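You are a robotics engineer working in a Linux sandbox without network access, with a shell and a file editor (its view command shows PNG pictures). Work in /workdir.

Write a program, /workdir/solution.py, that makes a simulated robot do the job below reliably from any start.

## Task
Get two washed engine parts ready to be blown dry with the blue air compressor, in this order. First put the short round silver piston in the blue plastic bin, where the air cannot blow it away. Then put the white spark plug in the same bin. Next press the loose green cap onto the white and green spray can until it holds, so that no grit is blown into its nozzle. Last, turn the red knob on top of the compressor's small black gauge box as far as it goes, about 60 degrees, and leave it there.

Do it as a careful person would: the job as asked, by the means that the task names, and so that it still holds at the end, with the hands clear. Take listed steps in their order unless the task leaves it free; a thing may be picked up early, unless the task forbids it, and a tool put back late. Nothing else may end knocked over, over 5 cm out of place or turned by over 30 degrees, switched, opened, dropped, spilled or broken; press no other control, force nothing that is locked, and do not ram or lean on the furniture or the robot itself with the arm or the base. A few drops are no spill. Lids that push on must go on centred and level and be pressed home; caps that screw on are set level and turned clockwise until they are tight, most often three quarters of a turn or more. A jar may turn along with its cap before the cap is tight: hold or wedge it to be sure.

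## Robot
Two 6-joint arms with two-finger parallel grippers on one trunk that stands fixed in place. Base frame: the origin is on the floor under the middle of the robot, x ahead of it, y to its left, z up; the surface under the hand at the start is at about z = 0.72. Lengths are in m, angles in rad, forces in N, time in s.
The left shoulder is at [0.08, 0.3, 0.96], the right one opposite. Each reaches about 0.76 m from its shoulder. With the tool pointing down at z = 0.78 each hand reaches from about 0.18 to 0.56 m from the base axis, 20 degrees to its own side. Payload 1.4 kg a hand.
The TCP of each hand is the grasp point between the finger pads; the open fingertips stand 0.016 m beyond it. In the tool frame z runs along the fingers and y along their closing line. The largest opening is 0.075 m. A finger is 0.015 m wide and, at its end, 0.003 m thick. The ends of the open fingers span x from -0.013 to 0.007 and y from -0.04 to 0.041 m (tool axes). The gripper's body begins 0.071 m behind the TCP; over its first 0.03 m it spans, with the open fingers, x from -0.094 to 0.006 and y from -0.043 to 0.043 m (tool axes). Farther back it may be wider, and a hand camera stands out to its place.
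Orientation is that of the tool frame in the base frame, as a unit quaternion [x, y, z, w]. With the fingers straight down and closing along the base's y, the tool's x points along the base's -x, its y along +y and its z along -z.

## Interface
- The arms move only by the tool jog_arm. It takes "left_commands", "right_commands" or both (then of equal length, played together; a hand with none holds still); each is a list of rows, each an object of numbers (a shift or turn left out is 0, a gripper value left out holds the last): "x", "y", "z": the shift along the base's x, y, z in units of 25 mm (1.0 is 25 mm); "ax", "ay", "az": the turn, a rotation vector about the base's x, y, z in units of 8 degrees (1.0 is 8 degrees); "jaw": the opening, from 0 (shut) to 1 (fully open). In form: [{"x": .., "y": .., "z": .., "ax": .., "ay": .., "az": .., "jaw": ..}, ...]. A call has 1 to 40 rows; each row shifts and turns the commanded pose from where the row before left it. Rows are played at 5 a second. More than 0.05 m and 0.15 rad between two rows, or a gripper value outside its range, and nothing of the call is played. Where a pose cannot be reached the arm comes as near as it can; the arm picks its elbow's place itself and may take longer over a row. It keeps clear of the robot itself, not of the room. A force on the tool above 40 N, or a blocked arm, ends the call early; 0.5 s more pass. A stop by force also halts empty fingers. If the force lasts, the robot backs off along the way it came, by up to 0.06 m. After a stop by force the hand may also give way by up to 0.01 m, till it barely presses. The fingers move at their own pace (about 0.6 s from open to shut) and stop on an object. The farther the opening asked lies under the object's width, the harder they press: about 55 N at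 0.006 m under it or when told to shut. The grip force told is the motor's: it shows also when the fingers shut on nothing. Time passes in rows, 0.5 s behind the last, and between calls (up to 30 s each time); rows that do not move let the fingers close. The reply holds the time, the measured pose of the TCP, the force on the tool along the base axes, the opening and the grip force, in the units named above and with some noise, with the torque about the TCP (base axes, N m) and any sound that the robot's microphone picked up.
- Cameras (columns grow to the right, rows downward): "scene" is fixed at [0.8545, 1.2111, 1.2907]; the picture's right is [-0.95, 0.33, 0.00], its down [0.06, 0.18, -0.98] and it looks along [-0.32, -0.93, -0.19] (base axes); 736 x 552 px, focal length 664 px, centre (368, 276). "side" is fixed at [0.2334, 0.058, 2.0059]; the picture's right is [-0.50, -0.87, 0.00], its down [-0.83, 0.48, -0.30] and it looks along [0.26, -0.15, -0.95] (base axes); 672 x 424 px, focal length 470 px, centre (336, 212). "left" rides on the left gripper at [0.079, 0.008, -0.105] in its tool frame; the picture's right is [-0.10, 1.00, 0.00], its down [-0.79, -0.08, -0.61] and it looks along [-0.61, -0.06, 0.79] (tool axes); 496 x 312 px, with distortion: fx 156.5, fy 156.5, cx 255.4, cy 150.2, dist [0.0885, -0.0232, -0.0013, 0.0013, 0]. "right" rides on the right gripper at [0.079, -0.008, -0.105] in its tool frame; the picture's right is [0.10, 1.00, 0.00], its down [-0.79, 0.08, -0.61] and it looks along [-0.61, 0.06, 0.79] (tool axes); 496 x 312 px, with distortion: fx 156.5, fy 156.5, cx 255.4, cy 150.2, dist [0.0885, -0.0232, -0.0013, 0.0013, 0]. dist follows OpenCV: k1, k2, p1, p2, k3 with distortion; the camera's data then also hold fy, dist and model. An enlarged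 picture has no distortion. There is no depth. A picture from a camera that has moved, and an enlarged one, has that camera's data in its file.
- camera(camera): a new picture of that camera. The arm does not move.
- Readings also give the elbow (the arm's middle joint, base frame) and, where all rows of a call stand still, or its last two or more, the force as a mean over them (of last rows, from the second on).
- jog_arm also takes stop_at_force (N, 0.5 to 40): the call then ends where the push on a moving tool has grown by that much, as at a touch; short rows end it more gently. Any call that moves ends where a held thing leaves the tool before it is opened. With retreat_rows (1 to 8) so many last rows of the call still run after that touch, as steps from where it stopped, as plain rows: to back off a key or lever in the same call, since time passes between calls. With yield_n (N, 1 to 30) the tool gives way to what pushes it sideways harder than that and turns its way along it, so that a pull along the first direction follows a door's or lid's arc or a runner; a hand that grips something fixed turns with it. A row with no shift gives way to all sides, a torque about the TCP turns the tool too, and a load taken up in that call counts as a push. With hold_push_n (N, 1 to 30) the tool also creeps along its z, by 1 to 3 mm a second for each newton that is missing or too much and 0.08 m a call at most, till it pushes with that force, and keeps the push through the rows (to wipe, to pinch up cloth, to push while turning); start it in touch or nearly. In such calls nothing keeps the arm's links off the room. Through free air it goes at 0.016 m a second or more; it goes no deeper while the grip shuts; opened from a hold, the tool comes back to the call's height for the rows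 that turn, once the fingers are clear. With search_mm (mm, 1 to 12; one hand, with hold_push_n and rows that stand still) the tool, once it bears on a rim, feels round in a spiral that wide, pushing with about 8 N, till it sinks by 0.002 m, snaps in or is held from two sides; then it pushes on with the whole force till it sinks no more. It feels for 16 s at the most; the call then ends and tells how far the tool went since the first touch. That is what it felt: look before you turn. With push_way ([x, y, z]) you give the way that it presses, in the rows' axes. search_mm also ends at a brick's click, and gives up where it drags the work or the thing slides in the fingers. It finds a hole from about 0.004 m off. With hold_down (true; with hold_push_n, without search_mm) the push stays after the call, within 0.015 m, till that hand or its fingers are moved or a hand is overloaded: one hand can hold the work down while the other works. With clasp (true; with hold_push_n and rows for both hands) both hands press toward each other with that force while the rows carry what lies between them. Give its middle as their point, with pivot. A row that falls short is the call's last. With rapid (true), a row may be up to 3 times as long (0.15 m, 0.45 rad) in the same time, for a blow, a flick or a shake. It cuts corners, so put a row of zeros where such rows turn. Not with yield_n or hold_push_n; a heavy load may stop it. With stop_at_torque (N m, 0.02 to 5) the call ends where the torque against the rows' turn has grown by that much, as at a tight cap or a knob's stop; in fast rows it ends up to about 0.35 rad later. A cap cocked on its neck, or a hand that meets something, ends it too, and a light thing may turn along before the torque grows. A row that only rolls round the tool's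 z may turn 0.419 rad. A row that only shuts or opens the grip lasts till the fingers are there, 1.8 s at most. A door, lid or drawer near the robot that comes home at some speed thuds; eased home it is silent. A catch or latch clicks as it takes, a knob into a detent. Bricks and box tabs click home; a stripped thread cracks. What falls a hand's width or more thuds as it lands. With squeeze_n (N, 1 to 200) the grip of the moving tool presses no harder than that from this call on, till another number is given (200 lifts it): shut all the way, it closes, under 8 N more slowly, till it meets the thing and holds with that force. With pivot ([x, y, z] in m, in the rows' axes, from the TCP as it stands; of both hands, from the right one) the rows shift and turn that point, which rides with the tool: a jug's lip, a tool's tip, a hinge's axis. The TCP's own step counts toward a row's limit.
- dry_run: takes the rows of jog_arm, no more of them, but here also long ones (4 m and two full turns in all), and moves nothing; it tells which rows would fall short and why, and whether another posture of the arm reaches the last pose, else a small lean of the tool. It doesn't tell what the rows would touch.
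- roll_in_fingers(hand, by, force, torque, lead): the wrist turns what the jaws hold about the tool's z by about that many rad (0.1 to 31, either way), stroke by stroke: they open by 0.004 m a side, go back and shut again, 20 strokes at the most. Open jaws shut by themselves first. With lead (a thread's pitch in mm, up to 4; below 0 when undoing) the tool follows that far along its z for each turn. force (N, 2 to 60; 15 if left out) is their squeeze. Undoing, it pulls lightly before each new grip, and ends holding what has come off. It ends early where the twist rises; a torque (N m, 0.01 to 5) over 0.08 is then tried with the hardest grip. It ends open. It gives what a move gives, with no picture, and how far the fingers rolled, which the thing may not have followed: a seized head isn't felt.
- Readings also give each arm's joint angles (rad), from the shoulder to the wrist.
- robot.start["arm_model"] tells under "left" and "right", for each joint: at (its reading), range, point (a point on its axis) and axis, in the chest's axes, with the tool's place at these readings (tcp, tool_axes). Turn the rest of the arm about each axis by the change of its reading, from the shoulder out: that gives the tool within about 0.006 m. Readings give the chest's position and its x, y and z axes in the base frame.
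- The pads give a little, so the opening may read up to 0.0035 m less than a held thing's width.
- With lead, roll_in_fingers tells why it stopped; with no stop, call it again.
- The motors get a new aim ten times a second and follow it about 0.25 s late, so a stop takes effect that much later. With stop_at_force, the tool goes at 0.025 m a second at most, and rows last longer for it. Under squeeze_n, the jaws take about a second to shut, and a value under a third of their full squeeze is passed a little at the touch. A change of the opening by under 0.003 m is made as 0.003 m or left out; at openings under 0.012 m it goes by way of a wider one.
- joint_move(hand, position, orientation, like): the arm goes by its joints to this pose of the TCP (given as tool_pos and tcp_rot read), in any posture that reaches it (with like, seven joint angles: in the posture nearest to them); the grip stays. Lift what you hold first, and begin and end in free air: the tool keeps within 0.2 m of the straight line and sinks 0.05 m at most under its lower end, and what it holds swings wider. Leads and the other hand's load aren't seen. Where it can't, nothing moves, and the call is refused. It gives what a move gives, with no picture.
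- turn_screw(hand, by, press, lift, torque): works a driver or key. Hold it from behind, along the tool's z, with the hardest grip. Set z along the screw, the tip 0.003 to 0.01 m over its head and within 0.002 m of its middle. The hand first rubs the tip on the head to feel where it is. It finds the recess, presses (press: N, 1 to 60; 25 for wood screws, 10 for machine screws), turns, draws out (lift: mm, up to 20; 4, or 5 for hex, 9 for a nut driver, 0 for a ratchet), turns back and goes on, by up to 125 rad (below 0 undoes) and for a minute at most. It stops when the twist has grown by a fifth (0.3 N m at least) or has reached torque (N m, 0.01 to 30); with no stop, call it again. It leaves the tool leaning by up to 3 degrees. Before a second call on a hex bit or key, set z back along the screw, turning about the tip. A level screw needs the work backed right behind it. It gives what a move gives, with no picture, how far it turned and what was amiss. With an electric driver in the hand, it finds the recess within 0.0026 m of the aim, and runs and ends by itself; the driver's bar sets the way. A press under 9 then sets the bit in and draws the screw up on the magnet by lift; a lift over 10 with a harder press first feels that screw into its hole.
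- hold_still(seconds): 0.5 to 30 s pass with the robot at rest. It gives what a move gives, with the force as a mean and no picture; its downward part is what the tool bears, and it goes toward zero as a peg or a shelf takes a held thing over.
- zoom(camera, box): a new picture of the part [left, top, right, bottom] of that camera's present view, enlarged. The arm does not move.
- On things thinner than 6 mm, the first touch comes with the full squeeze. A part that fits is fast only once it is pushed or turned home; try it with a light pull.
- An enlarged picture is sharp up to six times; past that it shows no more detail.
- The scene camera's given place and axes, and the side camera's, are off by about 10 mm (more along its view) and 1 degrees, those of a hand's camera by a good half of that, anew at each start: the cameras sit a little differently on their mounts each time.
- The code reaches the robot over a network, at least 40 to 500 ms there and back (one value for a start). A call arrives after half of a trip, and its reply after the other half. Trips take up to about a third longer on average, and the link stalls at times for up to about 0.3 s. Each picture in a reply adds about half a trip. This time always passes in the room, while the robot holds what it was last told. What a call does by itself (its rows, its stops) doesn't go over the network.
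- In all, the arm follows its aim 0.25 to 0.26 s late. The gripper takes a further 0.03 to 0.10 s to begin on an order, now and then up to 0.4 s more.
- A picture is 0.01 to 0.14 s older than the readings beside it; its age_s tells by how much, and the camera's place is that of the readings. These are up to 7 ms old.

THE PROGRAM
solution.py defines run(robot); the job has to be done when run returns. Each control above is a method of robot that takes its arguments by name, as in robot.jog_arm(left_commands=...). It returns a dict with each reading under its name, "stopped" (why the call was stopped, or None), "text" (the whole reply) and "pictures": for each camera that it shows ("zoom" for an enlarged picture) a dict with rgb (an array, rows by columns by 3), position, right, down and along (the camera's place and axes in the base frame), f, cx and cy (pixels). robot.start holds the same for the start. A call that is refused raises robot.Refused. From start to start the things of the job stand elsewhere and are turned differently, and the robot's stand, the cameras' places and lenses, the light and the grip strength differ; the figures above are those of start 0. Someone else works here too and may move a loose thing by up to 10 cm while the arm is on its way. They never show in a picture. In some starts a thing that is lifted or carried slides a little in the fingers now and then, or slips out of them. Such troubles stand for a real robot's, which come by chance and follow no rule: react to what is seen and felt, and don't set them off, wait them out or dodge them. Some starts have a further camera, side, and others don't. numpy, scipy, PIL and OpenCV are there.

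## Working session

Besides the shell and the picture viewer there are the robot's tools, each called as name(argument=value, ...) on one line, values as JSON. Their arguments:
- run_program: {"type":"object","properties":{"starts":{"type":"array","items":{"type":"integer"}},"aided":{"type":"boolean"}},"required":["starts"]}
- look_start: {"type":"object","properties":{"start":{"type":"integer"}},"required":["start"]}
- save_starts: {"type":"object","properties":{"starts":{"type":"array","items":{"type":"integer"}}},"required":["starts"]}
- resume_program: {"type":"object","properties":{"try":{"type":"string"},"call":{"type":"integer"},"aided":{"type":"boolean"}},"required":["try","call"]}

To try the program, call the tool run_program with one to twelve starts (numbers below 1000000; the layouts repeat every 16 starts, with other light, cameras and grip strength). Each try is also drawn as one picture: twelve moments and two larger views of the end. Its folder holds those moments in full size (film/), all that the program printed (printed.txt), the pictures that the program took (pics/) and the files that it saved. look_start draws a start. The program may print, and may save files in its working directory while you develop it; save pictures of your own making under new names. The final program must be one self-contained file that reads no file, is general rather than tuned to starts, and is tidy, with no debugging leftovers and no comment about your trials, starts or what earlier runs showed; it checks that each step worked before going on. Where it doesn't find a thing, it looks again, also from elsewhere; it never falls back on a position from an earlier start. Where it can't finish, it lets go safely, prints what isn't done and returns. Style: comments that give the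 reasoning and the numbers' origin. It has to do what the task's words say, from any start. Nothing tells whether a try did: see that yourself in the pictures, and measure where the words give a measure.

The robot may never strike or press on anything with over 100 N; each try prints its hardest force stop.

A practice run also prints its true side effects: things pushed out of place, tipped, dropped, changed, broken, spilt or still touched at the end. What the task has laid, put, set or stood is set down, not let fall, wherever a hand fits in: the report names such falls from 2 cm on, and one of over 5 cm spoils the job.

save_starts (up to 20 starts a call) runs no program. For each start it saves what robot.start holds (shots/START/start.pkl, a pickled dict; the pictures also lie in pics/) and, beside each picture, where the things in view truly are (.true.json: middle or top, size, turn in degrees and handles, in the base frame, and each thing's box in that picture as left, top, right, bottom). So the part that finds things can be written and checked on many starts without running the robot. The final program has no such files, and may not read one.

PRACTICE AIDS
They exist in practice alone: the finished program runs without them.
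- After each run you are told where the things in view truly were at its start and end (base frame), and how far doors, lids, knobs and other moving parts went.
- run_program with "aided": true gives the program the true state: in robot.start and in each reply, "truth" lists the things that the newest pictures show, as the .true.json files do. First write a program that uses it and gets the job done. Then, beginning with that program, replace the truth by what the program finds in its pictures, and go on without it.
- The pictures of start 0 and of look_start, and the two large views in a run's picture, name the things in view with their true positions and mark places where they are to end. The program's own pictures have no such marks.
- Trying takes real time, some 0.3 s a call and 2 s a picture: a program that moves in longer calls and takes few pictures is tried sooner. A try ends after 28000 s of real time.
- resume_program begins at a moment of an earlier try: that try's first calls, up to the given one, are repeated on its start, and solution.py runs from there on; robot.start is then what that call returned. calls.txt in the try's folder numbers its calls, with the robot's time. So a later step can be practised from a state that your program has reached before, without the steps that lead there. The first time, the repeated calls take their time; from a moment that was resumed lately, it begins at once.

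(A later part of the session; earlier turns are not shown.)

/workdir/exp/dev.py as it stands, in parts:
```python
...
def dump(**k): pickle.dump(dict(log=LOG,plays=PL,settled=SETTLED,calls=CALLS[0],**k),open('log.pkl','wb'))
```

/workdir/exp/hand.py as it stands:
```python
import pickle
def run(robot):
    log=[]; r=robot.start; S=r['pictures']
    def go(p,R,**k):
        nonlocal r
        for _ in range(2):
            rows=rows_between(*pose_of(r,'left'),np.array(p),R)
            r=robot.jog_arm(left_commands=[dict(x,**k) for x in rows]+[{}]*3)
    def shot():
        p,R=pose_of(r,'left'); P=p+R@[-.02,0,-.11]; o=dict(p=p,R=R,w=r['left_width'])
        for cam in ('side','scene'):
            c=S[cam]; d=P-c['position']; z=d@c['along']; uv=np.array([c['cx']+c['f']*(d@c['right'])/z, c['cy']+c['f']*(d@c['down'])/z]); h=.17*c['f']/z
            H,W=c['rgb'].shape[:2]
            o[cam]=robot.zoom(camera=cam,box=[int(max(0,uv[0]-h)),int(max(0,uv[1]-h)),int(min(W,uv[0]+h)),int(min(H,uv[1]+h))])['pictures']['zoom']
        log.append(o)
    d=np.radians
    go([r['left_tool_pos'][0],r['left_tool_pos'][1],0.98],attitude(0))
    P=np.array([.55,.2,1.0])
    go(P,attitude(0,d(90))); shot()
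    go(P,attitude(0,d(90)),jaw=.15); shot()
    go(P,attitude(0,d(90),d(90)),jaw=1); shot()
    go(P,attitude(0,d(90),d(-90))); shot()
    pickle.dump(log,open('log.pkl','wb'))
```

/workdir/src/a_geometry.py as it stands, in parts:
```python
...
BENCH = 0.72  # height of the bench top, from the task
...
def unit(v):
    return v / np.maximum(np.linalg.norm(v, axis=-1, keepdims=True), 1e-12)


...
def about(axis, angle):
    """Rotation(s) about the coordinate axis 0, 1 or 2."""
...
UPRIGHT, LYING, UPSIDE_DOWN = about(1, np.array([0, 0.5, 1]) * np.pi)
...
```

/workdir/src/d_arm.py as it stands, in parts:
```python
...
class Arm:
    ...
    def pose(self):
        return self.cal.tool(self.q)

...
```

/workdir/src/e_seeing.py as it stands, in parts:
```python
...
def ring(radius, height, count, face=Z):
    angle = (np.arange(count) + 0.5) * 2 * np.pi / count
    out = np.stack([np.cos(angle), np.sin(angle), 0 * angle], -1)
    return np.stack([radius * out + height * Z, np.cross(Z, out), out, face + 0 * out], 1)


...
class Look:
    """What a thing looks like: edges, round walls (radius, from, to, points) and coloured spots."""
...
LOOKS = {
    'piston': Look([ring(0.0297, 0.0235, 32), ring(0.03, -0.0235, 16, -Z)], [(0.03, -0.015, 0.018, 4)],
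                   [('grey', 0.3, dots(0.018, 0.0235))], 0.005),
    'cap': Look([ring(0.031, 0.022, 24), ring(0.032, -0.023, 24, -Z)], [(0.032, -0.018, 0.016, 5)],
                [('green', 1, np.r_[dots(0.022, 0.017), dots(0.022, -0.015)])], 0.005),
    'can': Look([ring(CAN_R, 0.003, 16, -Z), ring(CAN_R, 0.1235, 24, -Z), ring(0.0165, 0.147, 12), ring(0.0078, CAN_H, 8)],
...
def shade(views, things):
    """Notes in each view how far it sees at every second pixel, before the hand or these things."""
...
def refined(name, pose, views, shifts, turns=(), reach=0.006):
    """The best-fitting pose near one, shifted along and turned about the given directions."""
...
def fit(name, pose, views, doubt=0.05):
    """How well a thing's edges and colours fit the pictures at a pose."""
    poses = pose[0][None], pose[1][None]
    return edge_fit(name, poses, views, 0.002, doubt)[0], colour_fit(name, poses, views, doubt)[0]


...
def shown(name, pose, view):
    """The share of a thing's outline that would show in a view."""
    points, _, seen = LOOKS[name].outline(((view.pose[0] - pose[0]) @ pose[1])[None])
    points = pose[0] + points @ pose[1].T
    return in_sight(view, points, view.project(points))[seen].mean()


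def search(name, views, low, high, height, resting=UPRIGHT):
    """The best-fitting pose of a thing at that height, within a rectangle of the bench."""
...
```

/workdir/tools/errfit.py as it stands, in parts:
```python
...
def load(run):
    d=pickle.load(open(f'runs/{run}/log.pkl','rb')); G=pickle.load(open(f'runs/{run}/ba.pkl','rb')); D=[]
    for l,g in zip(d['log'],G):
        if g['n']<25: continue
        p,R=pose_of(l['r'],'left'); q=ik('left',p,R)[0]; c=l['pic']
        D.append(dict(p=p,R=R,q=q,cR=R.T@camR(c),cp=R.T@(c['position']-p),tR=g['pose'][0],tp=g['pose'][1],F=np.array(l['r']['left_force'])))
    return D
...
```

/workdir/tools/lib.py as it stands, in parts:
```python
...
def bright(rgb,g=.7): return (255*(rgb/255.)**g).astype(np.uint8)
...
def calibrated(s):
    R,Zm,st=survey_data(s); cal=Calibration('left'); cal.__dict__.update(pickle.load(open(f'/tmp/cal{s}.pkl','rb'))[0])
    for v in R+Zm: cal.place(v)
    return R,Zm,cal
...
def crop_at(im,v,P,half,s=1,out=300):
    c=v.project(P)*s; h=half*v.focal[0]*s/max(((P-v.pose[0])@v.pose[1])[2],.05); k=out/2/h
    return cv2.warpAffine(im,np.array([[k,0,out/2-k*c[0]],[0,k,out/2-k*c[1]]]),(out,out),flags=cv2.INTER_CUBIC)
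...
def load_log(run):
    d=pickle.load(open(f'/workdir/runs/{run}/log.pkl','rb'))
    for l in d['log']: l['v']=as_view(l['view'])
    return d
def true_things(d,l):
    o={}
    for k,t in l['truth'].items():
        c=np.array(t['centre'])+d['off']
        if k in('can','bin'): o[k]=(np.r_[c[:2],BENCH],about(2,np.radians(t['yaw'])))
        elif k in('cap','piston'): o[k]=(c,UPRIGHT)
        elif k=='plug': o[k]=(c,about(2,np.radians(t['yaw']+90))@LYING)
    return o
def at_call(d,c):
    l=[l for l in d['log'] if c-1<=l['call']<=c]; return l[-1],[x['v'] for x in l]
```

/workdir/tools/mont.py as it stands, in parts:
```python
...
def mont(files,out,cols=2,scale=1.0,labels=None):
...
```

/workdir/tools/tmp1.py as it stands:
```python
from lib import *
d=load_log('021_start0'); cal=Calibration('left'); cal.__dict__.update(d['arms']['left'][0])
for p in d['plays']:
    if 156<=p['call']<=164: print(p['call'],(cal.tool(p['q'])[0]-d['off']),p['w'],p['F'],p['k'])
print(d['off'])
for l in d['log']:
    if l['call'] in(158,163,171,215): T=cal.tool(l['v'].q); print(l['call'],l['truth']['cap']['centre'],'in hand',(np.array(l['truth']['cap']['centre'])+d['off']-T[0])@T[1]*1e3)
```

```bash
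cd /workdir && cat exp/dev.py exp/devjob.py tools/lib.py tools/show.py tools/hand.py; ls tools exp runs | head -150
```

```text
# ================= dev wrapper
import pickle,time,traceback
np.set_printoptions(precision=3,suppress=True,linewidth=200)
NAMES={'lid':'cap','piston':'piston','chain lube can':'can','parts bin':'bin','spark plug':'plug','air compressor switch':'knob'}
TRUTH={}; LOG=[]; TAG=['']; CALLS=[0]; PL=[]; NOTE=open('notes.txt','w'); NOW=[0]
def note(*a): print('%4d %6.1f'%(CALLS[0],NOW[0]),*a,file=NOTE,flush=True)
class Spy:
    def __init__(s,robot): s.r=robot; s.Refused=robot.Refused; s.start=s.note(robot.start)
    def note(s,r):
        NOW[0]=r.get('t',NOW[0])
        for t in r.get('truth',[]):
            k=NAMES.get(t['name'])
            if k:
                if k in TRUTH and (np.linalg.norm(np.subtract(TRUTH[k]['centre'],t['centre']))>.0015 or t.get('now')!=TRUTH[k].get('now')):
                    note('   !!',k,TRUTH[k]['centre'],'->',t['centre'],t.get('yaw'),t.get('tilt'),t.get('now',''),TAG[0])
                TRUTH[k]=t
        return {k:v for k,v in r.items() if k!='truth'}
    def __getattr__(s,n):
        def f(**k):
            r=getattr(s.r,n)(**k); CALLS[0]+=1; r=s.note(r)
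            if r.get('stopped') or r.get('heard') or 'out of reach' in r['text']: note('   **',TAG[0],r['stopped'],r.get('heard'),[l[:200] for l in r['text'].split('\n') if 'reach' in l and not l.startswith('truth')][:2])
            return r
        return f
_look=Arm.look
def look(self,box=None):
    v=_look(self,box); LOG.append(dict(tag=TAG[0],view={k:x for k,x in vars(v).items() if k!='maps'},truth=dict(TRUTH),side=self.side,t=self.reply['t'],call=CALLS[0])); return v
Arm.look=look
_play=Arm.play
def play(self,aims,**k):
    a0,q0=self.aim,self.q
    try: return _play(self,aims,**k)
    finally:
        r=self.reply
        PL.append(dict(side=self.side,tag=TAG[0],call=CALLS[0],t=r['t'],a0=a0,q0=q0,aims=np.array(aims),aim=self.aim,q=self.q,k=k,F=r[self.side+'_force'],M=r[self.side+'_moment'],want=getattr(self,'want',None),w=self.width,text=r['text'].split('truth')[0])); self.want=None
Arm.play=play; _run=Arm.run
def run_(self,path,**k): self.want=path[-1]; return _run(self,path,**k)
Arm.run=run_
SETTLED=[]; _settle=Arm.settle
def settle(self,q,within):
    c=CALLS[0]; g=forward(self.side,q); a=self.read[0]-g[0]; _settle(self,q,within); e=self.read[0]-g[0]
    SETTLED.append((c,CALLS[0]-c,within,np.linalg.norm(a),np.linalg.norm(e),np.linalg.norm(rotvec(g[1]@self.read[1].T)),q[2]))
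    if np.linalg.norm(e)>1.3*within: note('   settle off',(e*1e3).round(1),'within',within,'calls',CALLS[0]-c,TAG[0])
Arm.settle=settle
def tag(s): TAG[0]=s
def dump(**k): pickle.dump(dict(log=LOG,plays=PL,settled=SETTLED,calls=CALLS[0],**k),open('log.pkl','wb'))
def _wrap(cls,name,post=None,tagged=True):
    f=getattr(cls,name)
    def g(self,*a,**k):
        old=TAG[0]; arg=a[0] if a and isinstance(a[0],str) else ''
        if tagged: tag(name+' '+arg); note('>',name,arg)
        try: r=f(self,*a,**k)
        except Failed as e: note('   XX',name,arg,type(e).__name__,e); raise
        finally: tag(old)
        if post: post(self,r,*a,**k)
        return r
    setattr(cls,name,g)
OFF=[np.zeros(3)]
def terr(name,pose):
    t=TRUTH.get('knob' if name=='compressor' else name)
    if not t: return None
    e=(middle(name,pose) if name!='compressor' else pose[0])-t['centre']-OFF[0]
    return (e*1e3).round(0)
def after_survey(j,r):
    OFF[0]=np.r_[np.median([terr(n,j.things[n])[:2] for n in LOOSE if n in TRUTH],0)/1e3,0]; note('  offset',OFF[0]*1e3,'doubt',j.left.cal.doubt[12:]*1e3,{n:terr(n,p) for n,p in j.things.items() if n!='beyond'})
def after_update(j,r,name,views,area=None):
    note('  update',name,r,'err',terr(name,j.things[name]),'fit',np.array(fit(name,j.things[name],views,.15)).round(2),'shown %.2f'%shown(name,j.things[name],views[0]),'up %.0f'%j.things[name][1][2,2],'ch',j.changes,TAG[0])
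    if j.held: LOGH(j)
def LOGH(j):
    n=j.held[0]; P=compose(j.left.pose,j.held[1]); note('  held',n,'err',terr(n,P),'tilt %.0f true'%np.degrees(np.arccos(P[1][2,2])),TRUTH[n].get('tilt'),'w',j.left.width)
def after_best(j,x,name):
    P=j.transfer(name).plan(x); note('  plan',name,'cost %.1f fall %.0f'%(P.cost,P.fall*1e3),x.round(2))
def after_take(j,x,name):
    if j.held: j.left.look(); LOGH(j)
_lg=Job.let_go
def let_go(self,name,rise):
    if self.held and self.left.load is not None: self.left.look(); LOGH(self); note('  F',self.left.force)
    return _lg(self,name,rise)
Job.let_go=let_go
for n,p in(('survey',after_survey),('find',None),('take',after_take),('put',None),('set_down',None),('let_go',None),('press',None),('turn_knob',None),('put_back',None),
           ('see_knob',lambda j,r,*a:note('  angle %.1f'%np.degrees(r),TRUTH.get('knob',{}).get('now'))),('stroke',lambda j,r,*a:note('  swung %.1f'%np.degrees(r)))): _wrap(Job,n,p)
_wrap(Job,'update',after_update,False); _wrap(Job,'best_way',after_best,False)
_level=level
def level(cal,*a):
    r=_level(cal,*a); note('  level',cal.side,r,(cal.doubt[12:]*1e3).round(1)); return r
JOB=[]; _init=Job.__init__
def init(self,robot): _init(self,robot); JOB.append(self)
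Job.__init__=init; _main=run
def run(robot):
    try: _main(Spy(robot))
    finally: j=JOB[0]; dump(W=j.things,held=j.held,off=OFF[0],arms={a.side:(vars(a.cal),a.aim,a.slack,a.margin) for a in(j.left,j.right)})
import sys,glob,pickle,time,json,os
sys.path.insert(0,'/workdir/tools')
for _f in sorted(glob.glob('/workdir/src/[a-y]_*.py')): exec(compile(open(_f).read(),_f,'exec'))
from mont import mont
np.set_printoptions(precision=4,suppress=True,linewidth=180)
def start_truth(s):
    th={}
    for f in glob.glob(f'/workdir/shots/{s%16}/pics/*.true.json'):
        for t in json.load(open(f))['things']: th[t['name']]=t
    return th
def read_pose(r,side): return np.array(r[side+'_tool_pos']),Rotation.from_quat(r[side+'_tcp_rot']).as_matrix()
def bright(rgb,g=.7): return (255*(rgb/255.)**g).astype(np.uint8)
def as_view(d):
    v=View.__new__(View); v.load=[]; v.maps={}; v.__dict__.update(d); return v
def survey_data(s):
    d=pickle.load(open(glob.glob(f'/workdir/runs/{"009" if s<23 else "011"}_start{s}/log.pkl')[0],'rb'))
    return [as_view(l['raw']) for l in d['log']],[as_view(l['zoom']) for l in d['log']],d['start']
def world(s):
    T=start_truth(s); o={}
    return from_truth(T.values())
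NAMES={'lid':'cap','piston':'piston','chain lube can':'can','parts bin':'bin','spark plug':'plug','air compressor switch':'knob'}
def from_truth(L):
    o={}
    for t in L:
        k=NAMES.get(t['name'])
        if k in('can','bin'): o[k]=(np.array([*t['centre'][:2],BENCH]),about(2,np.radians(t['yaw'])))
        elif k in('cap','piston'): o[k]=(np.array([*t['centre'][:2],BENCH+ROUND[k][1]]),UPRIGHT)
        elif k=='plug': o[k]=(np.array(t['centre']),LYING)
        elif k=='knob': o['knob']=o['compressor']=(np.array(t['centre']),np.eye(3))
    return o
def calibrated(s):
    R,Zm,st=survey_data(s); cal=Calibration('left'); cal.__dict__.update(pickle.load(open(f'/tmp/cal{s}.pkl','rb'))[0])
    for v in R+Zm: cal.place(v)
    return R,Zm,cal
def overlay(v,things,s=1,g=.7):
    im=cv2.resize(bright(v.rgb,g),None,fx=s,fy=s,interpolation=cv2.INTER_CUBIC)
    for name,pose in things.items():
        name=name.split('#')[0]
        if name not in LOOKS: continue
        P,W,seen=LOOKS[name].outline(((v.pose[0]-pose[0])@pose[1])[None]); P=pose[0]+P[0]@pose[1].T; W=W[0]@pose[1].T
        for a,b in zip(v.project(P-.001*W)[seen[0]]*s,v.project(P+.001*W)[seen[0]]*s):
            if abs(a).max()<3000: cv2.line(im,np.round((a-.5)*16).astype(int),np.round((b-.5)*16).astype(int),(255,255,0),1,cv2.LINE_AA,4)
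    return im
def crop_at(im,v,P,half,s=1,out=300):
    c=v.project(P)*s; h=half*v.focal[0]*s/max(((P-v.pose[0])@v.pose[1])[2],.05); k=out/2/h
    return cv2.warpAffine(im,np.array([[k,0,out/2-k*c[0]],[0,k,out/2-k*c[1]]]),(out,out),flags=cv2.INTER_CUBIC)
def yaw_of(R): return np.arctan2(R[1,0],R[0,0])
def load_log(run):
    d=pickle.load(open(f'/workdir/runs/{run}/log.pkl','rb'))
    for l in d['log']: l['v']=as_view(l['view'])
    return d
def true_things(d,l):
    o={}
    for k,t in l['truth'].items():
        c=np.array(t['centre'])+d['off']
        if k in('can','bin'): o[k]=(np.r_[c[:2],BENCH],about(2,np.radians(t['yaw'])))
        elif k in('cap','piston'): o[k]=(c,UPRIGHT)
        elif k=='plug': o[k]=(c,about(2,np.radians(t['yaw']+90))@LYING)
    return o
def at_call(d,c):
    l=[l for l in d['log'] if c-1<=l['call']<=c]; return l[-1],[x['v'] for x in l]
# show.py run call call ... : whole + zoom with true outlines
from lib import *
d=load_log(sys.argv[1]); ims=[]; lab=[]
for c in map(int,sys.argv[2:]):
    l,V=at_call(d,c)
    for v in V: ims.append(overlay(v,true_things(d,l))); lab.append('%d %s'%(c,l['tag']))
    print(c,V[0].q.round(2))
mont(ims,'/tmp/k.png',4,1,lab)
# hand.py run a b : hand track (true frame) per call
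from lib import *
d=load_log(sys.argv[1]); a,b=map(int,sys.argv[2:4])
for p in d['plays']:
    if a<=p['call']<=b:
        cal=Calibration(p['side']); cal.__dict__.update(d['arms'][p['side']][0]); T=cal.tool(p['q']); e=(T[0]-cal.tool(p['want'])[0])@T[1]*1e3 if p['want'] is not None else ''
        print(p['call'],'%-10s n%d'%(p['tag'][:10],len(p['aims'])),((T[0]-d['off'])*1e3).round(),'err(tool)',np.round(e,1) if len(e) else '','w',p['w'],'F',p['F'],'lag',((p['aim']-p['q'])*1e3).round())
exp:
cap1.py
cap2.py
dbg.py
dev.py
devjob.py
fric.py
hand.py
job1.py
knob1.py
knob2.py
settle1.py
settle2.py
survey.py
survey2.py

runs:
003_start2
004_start13
004_start2
004_start5
005_start11
005_start5
005_start8
006_start13
006_start2
006_start7
006_start8
007_start8
008_start2
008_start8
009_start16
009_start17
009_start18
009_start19
009_start20
009_start21
009_start22
009_start23
010_start23
011_start23
011_start24
011_start25
011_start26
011_start27
011_start28
011_start29
011_start30
011_start31
012_start0
012_start8
013_start0
014_start0
015_start1
015_start12
015_start2
015_start5
016_start1
016_start12
016_start2
017_start1
018_start1
019_start0
019_start3
019_start8
020_start0
021_start0
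021_start8

tools:
allba.py
ba.py
cal1.py
cal2.py
det1.py
dev.py
drift.py
drift2.py
errfit.py
feas.py
fr.py
fr2.py
gt.py
gtshow.py
gtview.py
hand.py
lib.py
map.py
mkresume.py
mont.py
ov.py
plan1.py
plan2.py
plan3.py
rect.py
route1.py
show.py
summ.py
tips.py
tmp1.py
```

View /workdir/start0/pics/000_side.png

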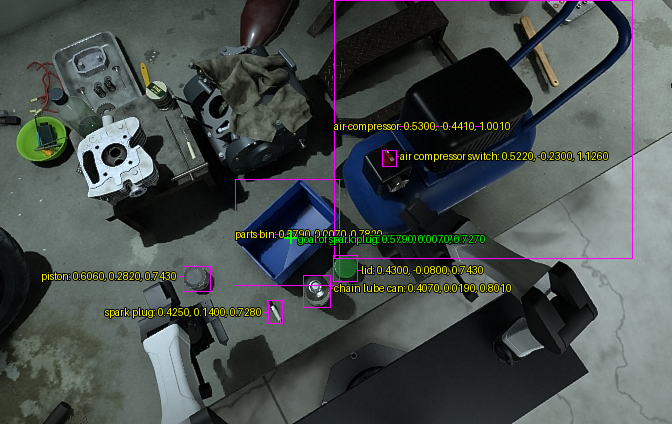

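```bash
cd /workdir && ls runs/021_start8 runs/021_start8/film; cut -c1-190 runs/021_start8/notes.txt | head -120
```

```text
runs/021_start8:
calls.txt
film
film.png
log.pkl
notes.txt
pics
printed.txt
solution.py

runs/021_start8/film:
00_0s.png
01_21s.png
02_40s.png
03_65s.png
04_124s.png
05_177s.png
06_225s.png
07_298s.png
08_370s.png
09_468s.png
10_552s.png
11_653s.png
   0    0.0 > survey 
  49   70.7   level left 678 [0.7 0.9 1. ]
  57  115.1   offset [3. 0. 0.] doubt [0.696 0.903 1.007] {'bin': array([ 1., -1.,  0.]), 'can': array([-1., -1., -0.]), 'cap': array([0., 1., 0.]), 'piston': array([ 1., -0.,  0.]), 'plug':
  57  115.1 > find piston
  61  124.9   update plug True err [2. 3. 0.] fit [0.62 0.87] shown 1.00 up 0 ch 0 find piston
  61  124.9   update piston True err [2. 4. 0.] fit [0.66 0.28] shown 1.00 up 1 ch 0 find piston
  61  124.9 > take piston
  61  124.9   plan piston cost 1.0 fall 0 [ 0.02  0.03 -0.06 -0.   -0.    0.    0.01  0.33  0.2   0.22]
  70  161.5   update piston True err [ 3. -0.  0.] fit [0.8  0.28] shown 1.00 up 1 ch 0 take piston
  75  170.0    !! piston [0.492, 0.295, 0.744] -> [0.491, 0.295, 0.756] 175.0 0  take piston
  76  170.0   held piston err [3. 1. 1.] tilt 0 true 0 w 0.0589
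  76  170.0 > put piston
  77  177.1    !! piston [0.491, 0.295, 0.756] -> [0.508, 0.082, 0.89] 172.0 6  put piston
  78  178.7    !! piston [0.508, 0.082, 0.89] -> [0.501, 0.079, 0.87] 172.0 9  put piston
  81  182.3    settle off [ 6.1 -1.1 13.7] within 0.003 calls 2 put piston
  82  184.1    !! piston [0.501, 0.079, 0.868] -> [0.463, 0.088, 0.775] 175.0 61  put piston
  82  184.1    !! bin [0.564, 0.07, 0.783] -> [0.494, 0.075, 0.782] 176.0 0  put piston
  83  185.5    !! piston [0.463, 0.088, 0.775] -> [0.484, 0.077, 0.834] 171.0 55  put piston
  84  186.4    !! piston [0.484, 0.077, 0.834] -> [0.488, 0.076, 0.831] 170.0 54  put piston
  85  187.8    !! piston [0.488, 0.076, 0.831] -> [0.474, 0.084, 0.806] 173.0 57  put piston
  86  188.8    !! piston [0.474, 0.084, 0.806] -> [0.484, 0.079, 0.821] 172.0 55  put piston
  89  189.9   update bin True err [0. 0. 0.] fit [0.69 0.87] shown 0.80 up 1 ch 1 put piston
  89  189.9   held piston err [-3.  0.  2.] tilt 16 true 54 w 0.0588
  89  189.9   plan piston cost 1.8 fall 1 [ 0.02  0.04 -0.05  0.01 -0.03  0.   -2.32  0.04  0.27 -0.23]
  90  213.8    !! piston [0.484, 0.079, 0.821] -> [0.479, 0.04, 0.899] 165.0 39  put piston
  93  214.8   update bin True err [-1. -2.  0.] fit [0.78 0.91] shown 0.52 up 1 ch 1 put piston
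  93  214.8   held piston err [-4. -1.  1.] tilt 2 true 39 w 0.0588
  93  214.8 > set_down 
  94  218.7    !! piston [0.479, 0.04, 0.899] -> [0.479, 0.037, 0.782] 165.0 39  set_down 
  95  219.6    !! piston [0.479, 0.037, 0.782] -> [0.477, 0.037, 0.776] 165.0 39  set_down 
  96  220.6    !! piston [0.477, 0.037, 0.776] -> [0.476, 0.039, 0.772] 165.0 40  set_down 
  97  222.2    !! piston [0.476, 0.039, 0.772] -> [0.479, 0.036, 0.759] 165.0 39  set_down 
 100  225.3    settle off [ 2.1 -2.7 10.1] within 0.002 calls 3 set_down 
 100  225.3 > let_go piston
 101  225.3   held piston err [-4. -1. -1.] tilt 2 true 38 w 0.0588
 101  225.3   F [-1.8  2.7 16.1]
 102  227.2    !! piston [0.48, 0.036, 0.759] -> [0.458, 0.038, 0.747] 159.0 0  let_go piston
 104  230.4 > find piston
 108  237.3   update can True err [-6. -5. -0.] fit [0.41 0.26] shown 0.74 up 1 ch 1 find piston
 108  237.3   update piston True err [ 0. -3. -4.] fit [0.84 0.28] shown 0.76 up 1 ch 2 find piston
 112  242.8   update can True err [-2. -0. -0.] fit [0.59 0.26] shown 1.00 up 1 ch 2 find piston
 112  242.8   update piston True err [ 0. -1. -4.] fit [0.83 0.28] shown 1.00 up 1 ch 2 find piston
 112  242.8 > find plug
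 116  248.4   update plug True err [0. 3. 0.] fit [0.76 0.83] shown 1.00 up 0 ch 2 find plug
 116  248.4 > take plug
 116  248.4   plan plug cost 2.0 fall 0 [-0.03 -0.02 -1.23 -0.    0.2   0.   -1.05  0.71  0.49 -0.02]
 123  271.6   update bin True err [ 7. -3.  0.] fit [0.65 0.81] shown 0.82 up 1 ch 2 take plug
 123  271.6   update plug True err [-12. -34.   0.] fit [0.46 0.93] shown 1.00 up 0 ch 3 take plug
 123  271.6 > find plug
 127  280.4   update can True err [-0.  0. -0.] fit [0.54 0.26] shown 1.00 up 1 ch 3 find plug
 127  280.4   update plug True err [-29.   0.   0.] fit [0.61 0.93] shown 0.80 up 0 ch 4 find plug
 131  286.5   update plug True err [-23.   2.   0.] fit [0.43 0.93] shown 1.00 up 0 ch 4 find plug
 131  286.5 > take plug
 131  286.5   plan plug cost 1.1 fall 0 [-0.   -0.03 -1.54 -0.    0.05  0.    1.07  0.42  0.07  0.  ]
 137  306.5   update plug True err [-15.  -1.   0.] fit [0.47 0.93] shown 1.00 up 0 ch 4 take plug
 144  315.3    settle off [-0.5  0.7  2.8] within 0.0015 calls 5 take plug
 145  318.1    !! plug [0.375, 0.19, 0.728] -> [0.376, 0.188, 0.728] -91.0 90  take plug
 146  319.4    !! plug [0.376, 0.188, 0.728] -> [0.379, 0.189, 0.729] -90.0 90  take plug
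 147  320.5    !! plug [0.379, 0.189, 0.729] -> [0.38, 0.188, 0.741] -91.0 91  take plug
 148  320.5   held plug err [-16.   0.   0.] tilt 91 true 91 w 0.0091
 148  320.5 > put plug
 149  322.7    !! plug [0.38, 0.188, 0.741] -> [0.378, 0.203, 0.751] -94.0 88  put plug
 150  323.7    !! plug [0.378, 0.203, 0.751] -> [0.382, 0.203, 0.754] -94.0 89  put plug
 151  330.5    !! plug [0.382, 0.203, 0.754] -> [0.501, 0.16, 0.868] -158.0 80  put plug
 152  333.1    !! plug [0.501, 0.16, 0.868] -> [0.506, 0.086, 0.88] -178.0 90  put plug
 155  334.1   update bin True err [0. 2. 0.] fit [0.72 0.88] shown 0.41 up 1 ch 4 put plug
 155  334.1   held plug err [ 0. 18.  1.] tilt 90 true 90 w 0.0091
 155  334.1 > set_down 
 156  338.0    !! plug [0.506, 0.086, 0.88] -> [0.498, 0.095, 0.753] -178.0 90  set_down 
 157  339.0    !! plug [0.498, 0.095, 0.753] -> [0.499, 0.094, 0.756] -178.0 90  set_down 
 158  340.7    !! plug [0.499, 0.094, 0.756] -> [0.499, 0.093, 0.732] -178.0 90  set_down 
 158  340.7 > let_go plug
 159  340.7   held plug err [ 1. 18.  1.] tilt 90 true 90 w 0.0092
 159  340.7   F [0.2 0.6 2.2]
 162  345.5 > find plug
 166  351.7   update plug True err [-1. 12.  0.] fit [0.48 0.93] shown 1.00 up 0 ch 4 find plug
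 166  351.7 > find cap
 170  357.8   update cap True err [-2. -2.  0.] fit [0.7  0.93] shown 0.96 up 1 ch 4 find cap
 170  357.8 > take cap
 170  357.8   plan cap cost 2.3 fall 0 [ 0.    0.   -0.97  0.    0.    0.    0.19  0.83  0.05  0.06]
 177  374.4   update cap True err [5. 0. 0.] fit [0.66 0.93] shown 0.96 up 1 ch 4 take cap
 181  382.0    !! cap [0.38, -0.029, 0.743] -> [0.379, -0.028, 0.757] -90.0 0  take cap
 182  382.0   held cap err [ 5. -0.  1.] tilt 0 true 0 w 0.0643
 182  382.0 > put cap
 183  384.2    !! cap [0.379, -0.028, 0.757] -> [0.361, -0.029, 0.76] -95.0 4  put cap
 184  385.2    !! cap [0.361, -0.029, 0.76] -> [0.361, -0.031, 0.761] -95.0 4  put cap
 185  386.8    !! cap [0.361, -0.031, 0.761] -> [0.344, -0.037, 0.787] -105.0 8  put cap
 186  388.4    !! cap [0.344, -0.037, 0.787] -> [0.342, -0.033, 0.812] -112.0 8  put cap
 187  393.4    !! cap [0.342, -0.033, 0.812] -> [0.287, 0.07, 0.922] -157.0 1  put cap
 190  394.4   update can True err [ 4. -5. -0.] fit [0.47 0.28] shown 0.60 up 1 ch 4 put cap
 190  394.4   held cap err [ 3. -2. -2.] tilt 1 true 1 w 0.0643
 190  394.4 > set_down 
 191  397.1    !! cap [0.287, 0.07, 0.922] -> [0.293, 0.066, 0.917] -157.0 0  set_down 
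 192  398.1    !! cap [0.293, 0.066, 0.917] -> [0.292, 0.066, 0.915] -157.0 1  set_down 
 193  399.1    !! cap [0.292, 0.066, 0.915] -> [0.293, 0.063, 0.921] -157.0 0  set_down 
 194  400.1    !! cap [0.293, 0.063, 0.921] -> [0.292, 0.065, 0.916] -156.0 0  set_down 
 195  402.0    !! can [0.29, 0.067, 0.801] -> [0.293, 0.063, 0.802] -105.0 2  set_down 
 195  402.0    !! cap [0.292, 0.065, 0.916] -> [0.295, 0.061, 0.875] -157.0 1  set_down 
 199  406.1    settle off [ 3.4 -3.2  4.5] within 0.002 calls 4 set_down 
 199  406.1 > let_go cap
 200  406.1   held cap err [ 2. -2.  3.] tilt 2 true 2 w 0.0643
 200  406.1   F [-1.4  1.2 10.6]
 201  407.9    !! can [0.293, 0.063, 0.802] -> [0.291, 0.065, 0.801] -105.0 0  let_go cap
 201  407.9    !! cap [0.295, 0.061, 0.875] -> [0.291, 0.065, 0.874] -158.0 0  let_go cap
 203  411.0 > find cap
 208  422.0   update cap True err [3. 1. 0.] fit [0.84 0.9 ] shown 1.00 up 1 ch 4 find cap
 208  422.0 > press 
 215  433.6   update cap True err [0. 2. 0.] fit [0.87 0.9 ] shown 0.88 up 1 ch 4 press 
 220  442.9    ** press  None snap []
 222  446.7 > find cap
 226  451.5   update cap True err [-0.  3.  1.] fit [0.85 0.9 ] shown 1.00 up 1 ch 4 find cap
 226  451.5 > turn_knob 
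 265  533.5   level right 146 [1.4 0.9 3.7]
 266  537.7 > see_knob 
 274  552.2   angle 0.7 0.0
 274  552.2 > stroke 
 289  582.3    !! knob [0.472, -0.18, 1.126] -> [0.472, -0.18, 1.126] None None 40.2 stroke 
 291  585.3   swung 39.7
 291  585.3 > see_knob 
 299  599.4   angle 139.8 40.2
```

```bash
cd /workdir/tools && export OMP_NUM_THREADS=1 OPENBLAS_NUM_THREADS=1 && cat mont.py && cat > /tmp/p1.py <<'E'
from lib import *
ims=[];lab=[]
for run,calls in(('021_start8',(116,123,127,131,137,166)),):
    d=load_log(run)
    for c in calls:
        l,V=at_call(d,c); ims.append(bright(V[1].rgb)); lab.append(str(c))
        print(V[1].rgb.shape)
mont(ims,'/tmp/k.png',3,1,lab)
E
cp /tmp/p1.py tmp1.py && python tmp1.py
```

```text
import sys
from PIL import Image, ImageDraw
def mont(files,out,cols=2,scale=1.0,labels=None):
    ims=[Image.open(f).convert('RGB') if isinstance(f,str) else Image.fromarray(f) for f in files]
    w=int(max(i.width for i in ims)*scale);h=int(max(i.height for i in ims)*scale)
    rows=(len(ims)+cols-1)//cols
    M=Image.new('RGB',(w*cols,h*rows))
    for k,i in enumerate(ims):
        i=i.resize((int(i.width*scale),int(i.height*scale)),Image.LANCZOS)
        lab=labels[k] if labels else (files[k][-32:] if isinstance(files[k],str) else str(k))
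        ImageDraw.Draw(i).text((3,3),lab,fill=(255,255,0))
        M.paste(i,(k%cols*w,k//cols*h))
    M.save(out)
if __name__=='__main__':
    mont(sys.argv[4:],sys.argv[1],int(sys.argv[2]),float(sys.argv[3]))
(312, 496, 3)
(312, 496, 3)
(312, 496, 3)
(312, 496, 3)
(312, 496, 3)
(312, 496, 3)
```

View /tmp/k.png

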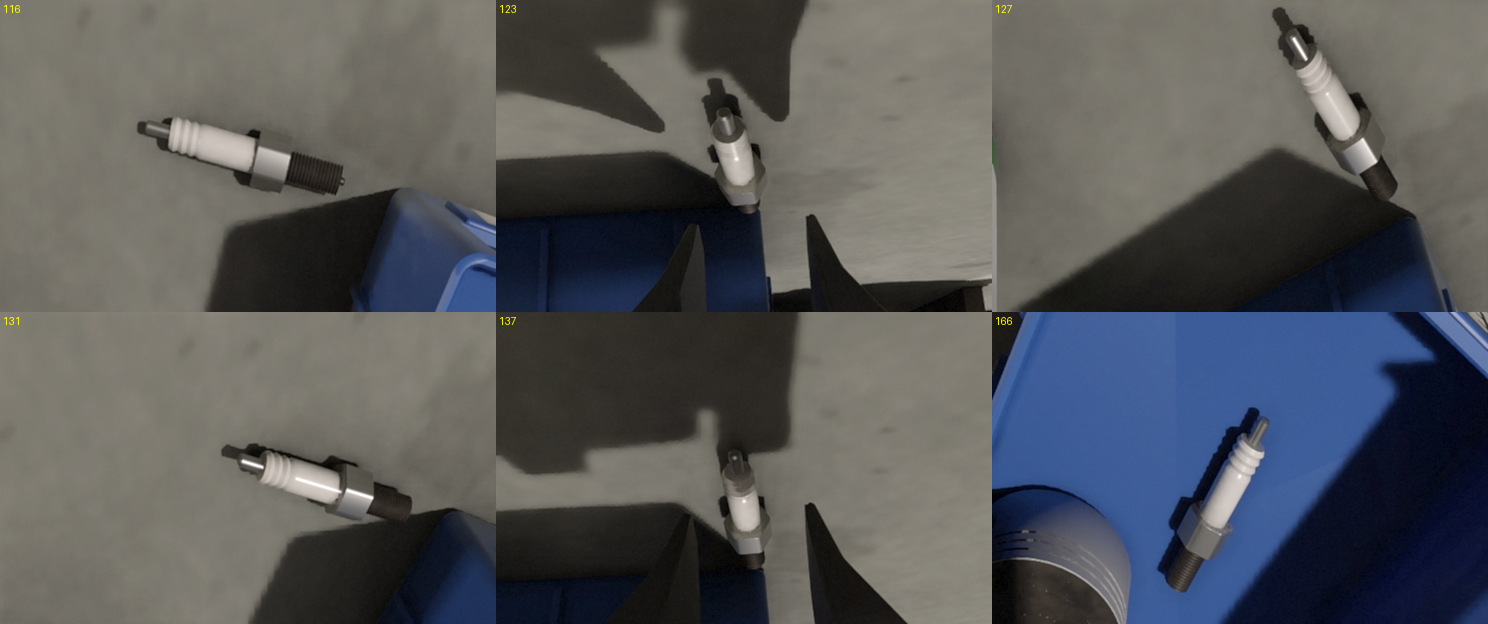

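```bash
cd /workdir/tools && export OMP_NUM_THREADS=1 OPENBLAS_NUM_THREADS=1 && cat det1.py | head -40; ls /tmp/cal*.pkl | head -20; cat > plug1.py <<'E'
from lib import *
def cases():
    for run in('021_start8','021_start0'):
        d=load_log(run); L=d['log']
        for a,b in zip(L,L[1:]):
            if b['call']==a['call']+1 and a['side']=='left' and a['call']>56 and 'plug' in b['truth'] and not a['v'].load and b['v'].focal[0]>200:
                T=true_things(d,b); V=[a['v'],b['v']]
                shade(V,{k:p for k,p in T.items() if k!='plug'})
                if shown('plug',T['plug'],V[0])>.7: yield run,b['call'],b['tag'],T['plug'],V
C=list(cases())
def test():
    for run,c,tag,T,V in C:
        r=refined('plug',T,V,[X,Y],[Z]); flip=refined('plug',(T[0]-.024*T[1][:,2],about(2,np.pi)@T[1]),V,[X,Y],[Z])
        s=search('plug',V,T[0][:2]-.13,T[0][:2]+.13,BENCH+.008,LYING)
        steep=abs(unit(V[0].pose[0]-T[0])@T[1][:,2])
        print(run[-6:],c,'%-11s'%tag,'d %.2f endon %.2f z%d'%(np.linalg.norm(V[0].pose[0]-T[0]),steep,shown('plug',T,V[1])>.7),'ref',((r[0]-T[0])*1e3).round()[:2],np.round(fit('plug',r,V,.15),2),'flip',np.round(fit('plug',flip,V,.15),2),'search',((s[0]-T[0])*1e3).round()[:2],np.round(fit('plug',s,V,.15),2))
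if __name__=='__main__':
    test()
    LOOKS['plug']=Look([ring(0.005,-0.0255,8,-Z),ring(0.0086,0.004,10,-Z),ring(0.0086,0.016,10),ring(0.005,0.034,8)],
      [(0.002,-0.033,-0.028,2),(0.00525,-0.022,0.001,5),(0.0086,0.006,0.014,3),(0.005,0.019,0.032,4)],
      [('white',1,np.outer(np.linspace(-.023,0,5),Z)),('white',-0.5,np.outer((.02,.026,.032),Z))],0.003)
    print(); test()
E
time python plug1.py
```

```text
from lib import *
for s in map(int,sys.argv[1:]):
    R,Zm,cal=calibrated(s); W=world(s); F={}; out='%d'%s; V=R+Zm
    for n in ('bin','can','knob','cap','piston','plug'):
        t0=time.time(); shade(V,{k:v for k,v in F.items() if k!='knob'})
        F[n]=search(n,V,(.22,-.2) if n!='knob' else (.3,-.45),(.8,.6) if n!='knob' else (.8,0),W[n][0][2],LYING if n=='plug' else UPRIGHT)
        e=(F[n][0]-W[n][0])*1e3; f=fit(n,F[n],V); z=(refined(n,F[n],V,np.eye(3),[Z] if n in('plug','bin') else (),.003)[0][2]-W[n][0][2])*1e3
        out+=' | %s %3.0f %3.0f z%2.0f'%(n[:3],e[0],e[1],z)+(' %3.0fd'%np.degrees(rotvec(F[n][1]@W[n][1].T)[2]) if n in('plug','bin') else '')+' %.2f %.2f v%d %.0fs'%(*f,sum(shown(n,F[n],v) for v in V),time.time()-t0)
    print(out,flush=True); pickle.dump(F,open(f'/tmp/found{s}.pkl','wb'))
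/tmp/cal16.pkl
/tmp/cal17.pkl
/tmp/cal18.pkl
/tmp/cal19.pkl
/tmp/cal20.pkl
/tmp/cal21.pkl
/tmp/cal22.pkl
/tmp/cal23.pkl
/tmp/cal24.pkl
/tmp/cal25.pkl
/tmp/cal26.pkl
/tmp/cal27.pkl
/tmp/cal28.pkl
/tmp/cal29.pkl
/tmp/cal30.pkl
/tmp/cal31.pkl
start8 61 find piston d 0.35 endon 0.27 z0 ref [2. 3.] [0.63 0.87] flip [0.69 0.87] search [2. 3.] [0.63 0.87]
start8 116 find plug   d 0.32 endon 0.01 z1 ref [0. 3.] [0.75 0.82] flip [0.49 0.93] search [0. 3.] [0.76 0.83]
start8 123 take plug   d 0.16 endon 0.90 z1 ref [-1.  3.] [0.31 0.91] flip [0.5  0.83] search [35. -2.] [0.71 0.93]
start8 127 find plug   d 0.32 endon 0.58 z1 ref [5. 1.] [0.57 0.89] flip [0.48 0.93] search [-29.   0.] [0.6  0.93]
start8 131 find plug   d 0.33 endon 0.42 z1 ref [3. 3.] [0.53 0.93] flip [0.42 0.93] search [3. 3.] [0.56 0.92]
start8 137 take plug   d 0.18 endon 0.82 z1 ref [12. -1.] [0.51 0.59] flip [0.48 0.93] search [-20. -78.] [0.67 0.93]
start8 166 find plug   d 0.32 endon 0.43 z1 ref [-0. -1.] [0.71 0.9 ] flip [0.45 0.93] search [ 1. -4.] [0.71 0.91]
start0 116 find plug   d 0.31 endon 0.15 z1 ref [2. 4.] [0.77 0.72] flip [0.51 0.93] search [-16.   4.] [0.52 0.93]
start0 123 take plug   d 0.14 endon 0.91 z1 ref [12.  2.] [0.66 0.52] flip [0.56 0.89] search [102.  -9.] [0.43 0.91]
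start0 147 find plug   d 0.32 endon 0.60 z1 ref [1. 2.] [0.55 0.77] flip [0.8  0.93] search [-12.  22.] [0.8  0.93]
start0 181 find cap    d 0.54 endon 0.26 z0 ref [ 1. -4.] [0.61 0.8 ] flip [0.52 0.87] search [ 5. -3.] [0.65 0.87]
start0 187 press       d 0.38 endon 0.44 z0 ref [ 2. -9.] [0.47 0.8 ] flip [0.64 0.89] search [-7. 12.] [0.59 0.88]
start0 230 find cap    d 0.53 endon 0.23 z0 ref [ 3. -6.] [0.4  0.85] flip [0.47 0.86] search [-10.  13.] [0.47 0.86]
start0 236 press       d 0.38 endon 0.42 z0 ref [ 2. -8.] [0.47 0.88] flip [0.57 0.9 ] search [-7. 14.] [0.56 0.9 ]
start0 248 find cap    d 0.54 endon 0.47 z0 ref [ 3. -5.] [0.61 0.86] flip [0.63 0.85] search [ 6. -7.] [0.61 0.86]

start8 61 find piston d 0.35 endon 0.27 z0 ref [1. 4.] [0.4  0.87] flip [0.26 0.87] search [0. 4.] [0.41 0.87]
start8 116 find plug   d 0.32 endon 0.01 z1 ref [-0.  2.] [0.5  0.82] flip [0.22 0.93] search [-0.  2.] [0.5  0.82]
start8 123 take plug   d 0.16 endon 0.90 z1 ref [-0.  3.] [0.3  0.91] flip [0.33 0.84] search [39. -3.] [0.36 0.93]
start8 127 find plug   d 0.32 endon 0.58 z1 ref [-5.  3.] [0.27 0.9 ] flip [0.3  0.91] search [-25.  -0.] [0.3  0.91]
start8 131 find plug   d 0.33 endon 0.42 z1 ref [-1.  4.] [0.23 0.93] flip [0.21 0.93] search [-2.  4.] [0.23 0.93]
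start8 137 take plug   d 0.18 endon 0.82 z1 ref [ 7. -1.] [0.35 0.52] flip [0.29 0.93] search [-15.  -0.] [0.29 0.93]
start8 166 find plug   d 0.32 endon 0.43 z1 ref [-0. -1.] [0.45 0.89] flip [0.23 0.93] search [ 1. -3.] [0.45 0.9 ]
start0 116 find plug   d 0.31 endon 0.15 z1 ref [1. 4.] [0.54 0.7 ] flip [0.23 0.93] search [1. 8.] [0.27 0.92]
start0 123 take plug   d 0.14 endon 0.91 z1 ref [-4.  6.] [0.3  0.88] flip [0.34 0.69] search [-15.   2.] [0.34 0.84]
start0 147 find plug   d 0.32 endon 0.60 z1 ref [ 8. -3.] [0.18 0.9 ] flip [0.28 0.93] search [-11.  22.] [0.32 0.93]
start0 181 find cap    d 0.54 endon 0.26 z0 ref [-1. -1.] [0.18 0.86] flip [0.23 0.87] search [-10.  14.] [0.23 0.87]
start0 187 press       d 0.38 endon 0.44 z0 ref [-5. -1.] [0.16 0.86] flip [0.26 0.84] search [-1.  8.] [0.27 0.91]
start0 230 find cap    d 0.53 endon 0.23 z0 ref [ 9. -9.] [0.26 0.85] flip [0.21 0.86] search [11. -8.] [0.27 0.86]
start0 236 press       d 0.38 endon 0.42 z0 ref [-3. -5.] [0.15 0.89] flip [0.25 0.89] search [-8.  4.] [0.23 0.88]
start0 248 find cap    d 0.54 endon 0.47 z0 ref [ 2. -7.] [0.28 0.85] flip [0.39 0.86] search [-11.  15.] [0.39 0.85]
real	0m12.925s
user	0m12.233s
sys	0m0.717s
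```

```bash
cd /workdir/tools && export OMP_NUM_THREADS=1 OPENBLAS_NUM_THREADS=1 && cat > plug2.py <<'E'
from lib import *
import plug1
def cases():
    C=[]
    for s in range(16,32):
        R,Zm,cal=calibrated(s); F=pickle.load(open(f'/tmp/found{s}.pkl','rb')); T=F['plug']
        if T[1][0,2]<0: print('flipped ref',s)
        n=0
        for a,b in zip(R,Zm):
            V=[a,b]; shade(V,{k:p for k,p in F.items() if k not in('plug','knob')})
            if shown('plug',T,b)>.9 and np.linalg.norm(a.pose[0]-T[0])<.42 and n<3: C.append((str(s),0,'survey',T,V)); n+=1
    return C
C=cases()+plug1.C
for c in C:
    for v in c[4]: v.maps={}
pickle.dump([(a,b,c,T,[vars(v) for v in V]) for a,b,c,T,V in C],open('/tmp/plugcases.pkl','wb')); print(len(C))
ims=[]
for run,c,tag,T,V in C:
    v=V[1] if shown('plug',T,V[1])>.7 else V[0]
    ims.append(crop_at(bright(v.rgb),v,T[0],.055,1,150))
mont(ims,'/tmp/k.png',10,1,[c[0][-6:] for c in C])
E
time python plug2.py
```

```text
35
real	0m11.578s
user	0m11.047s
sys	0m0.487s
```

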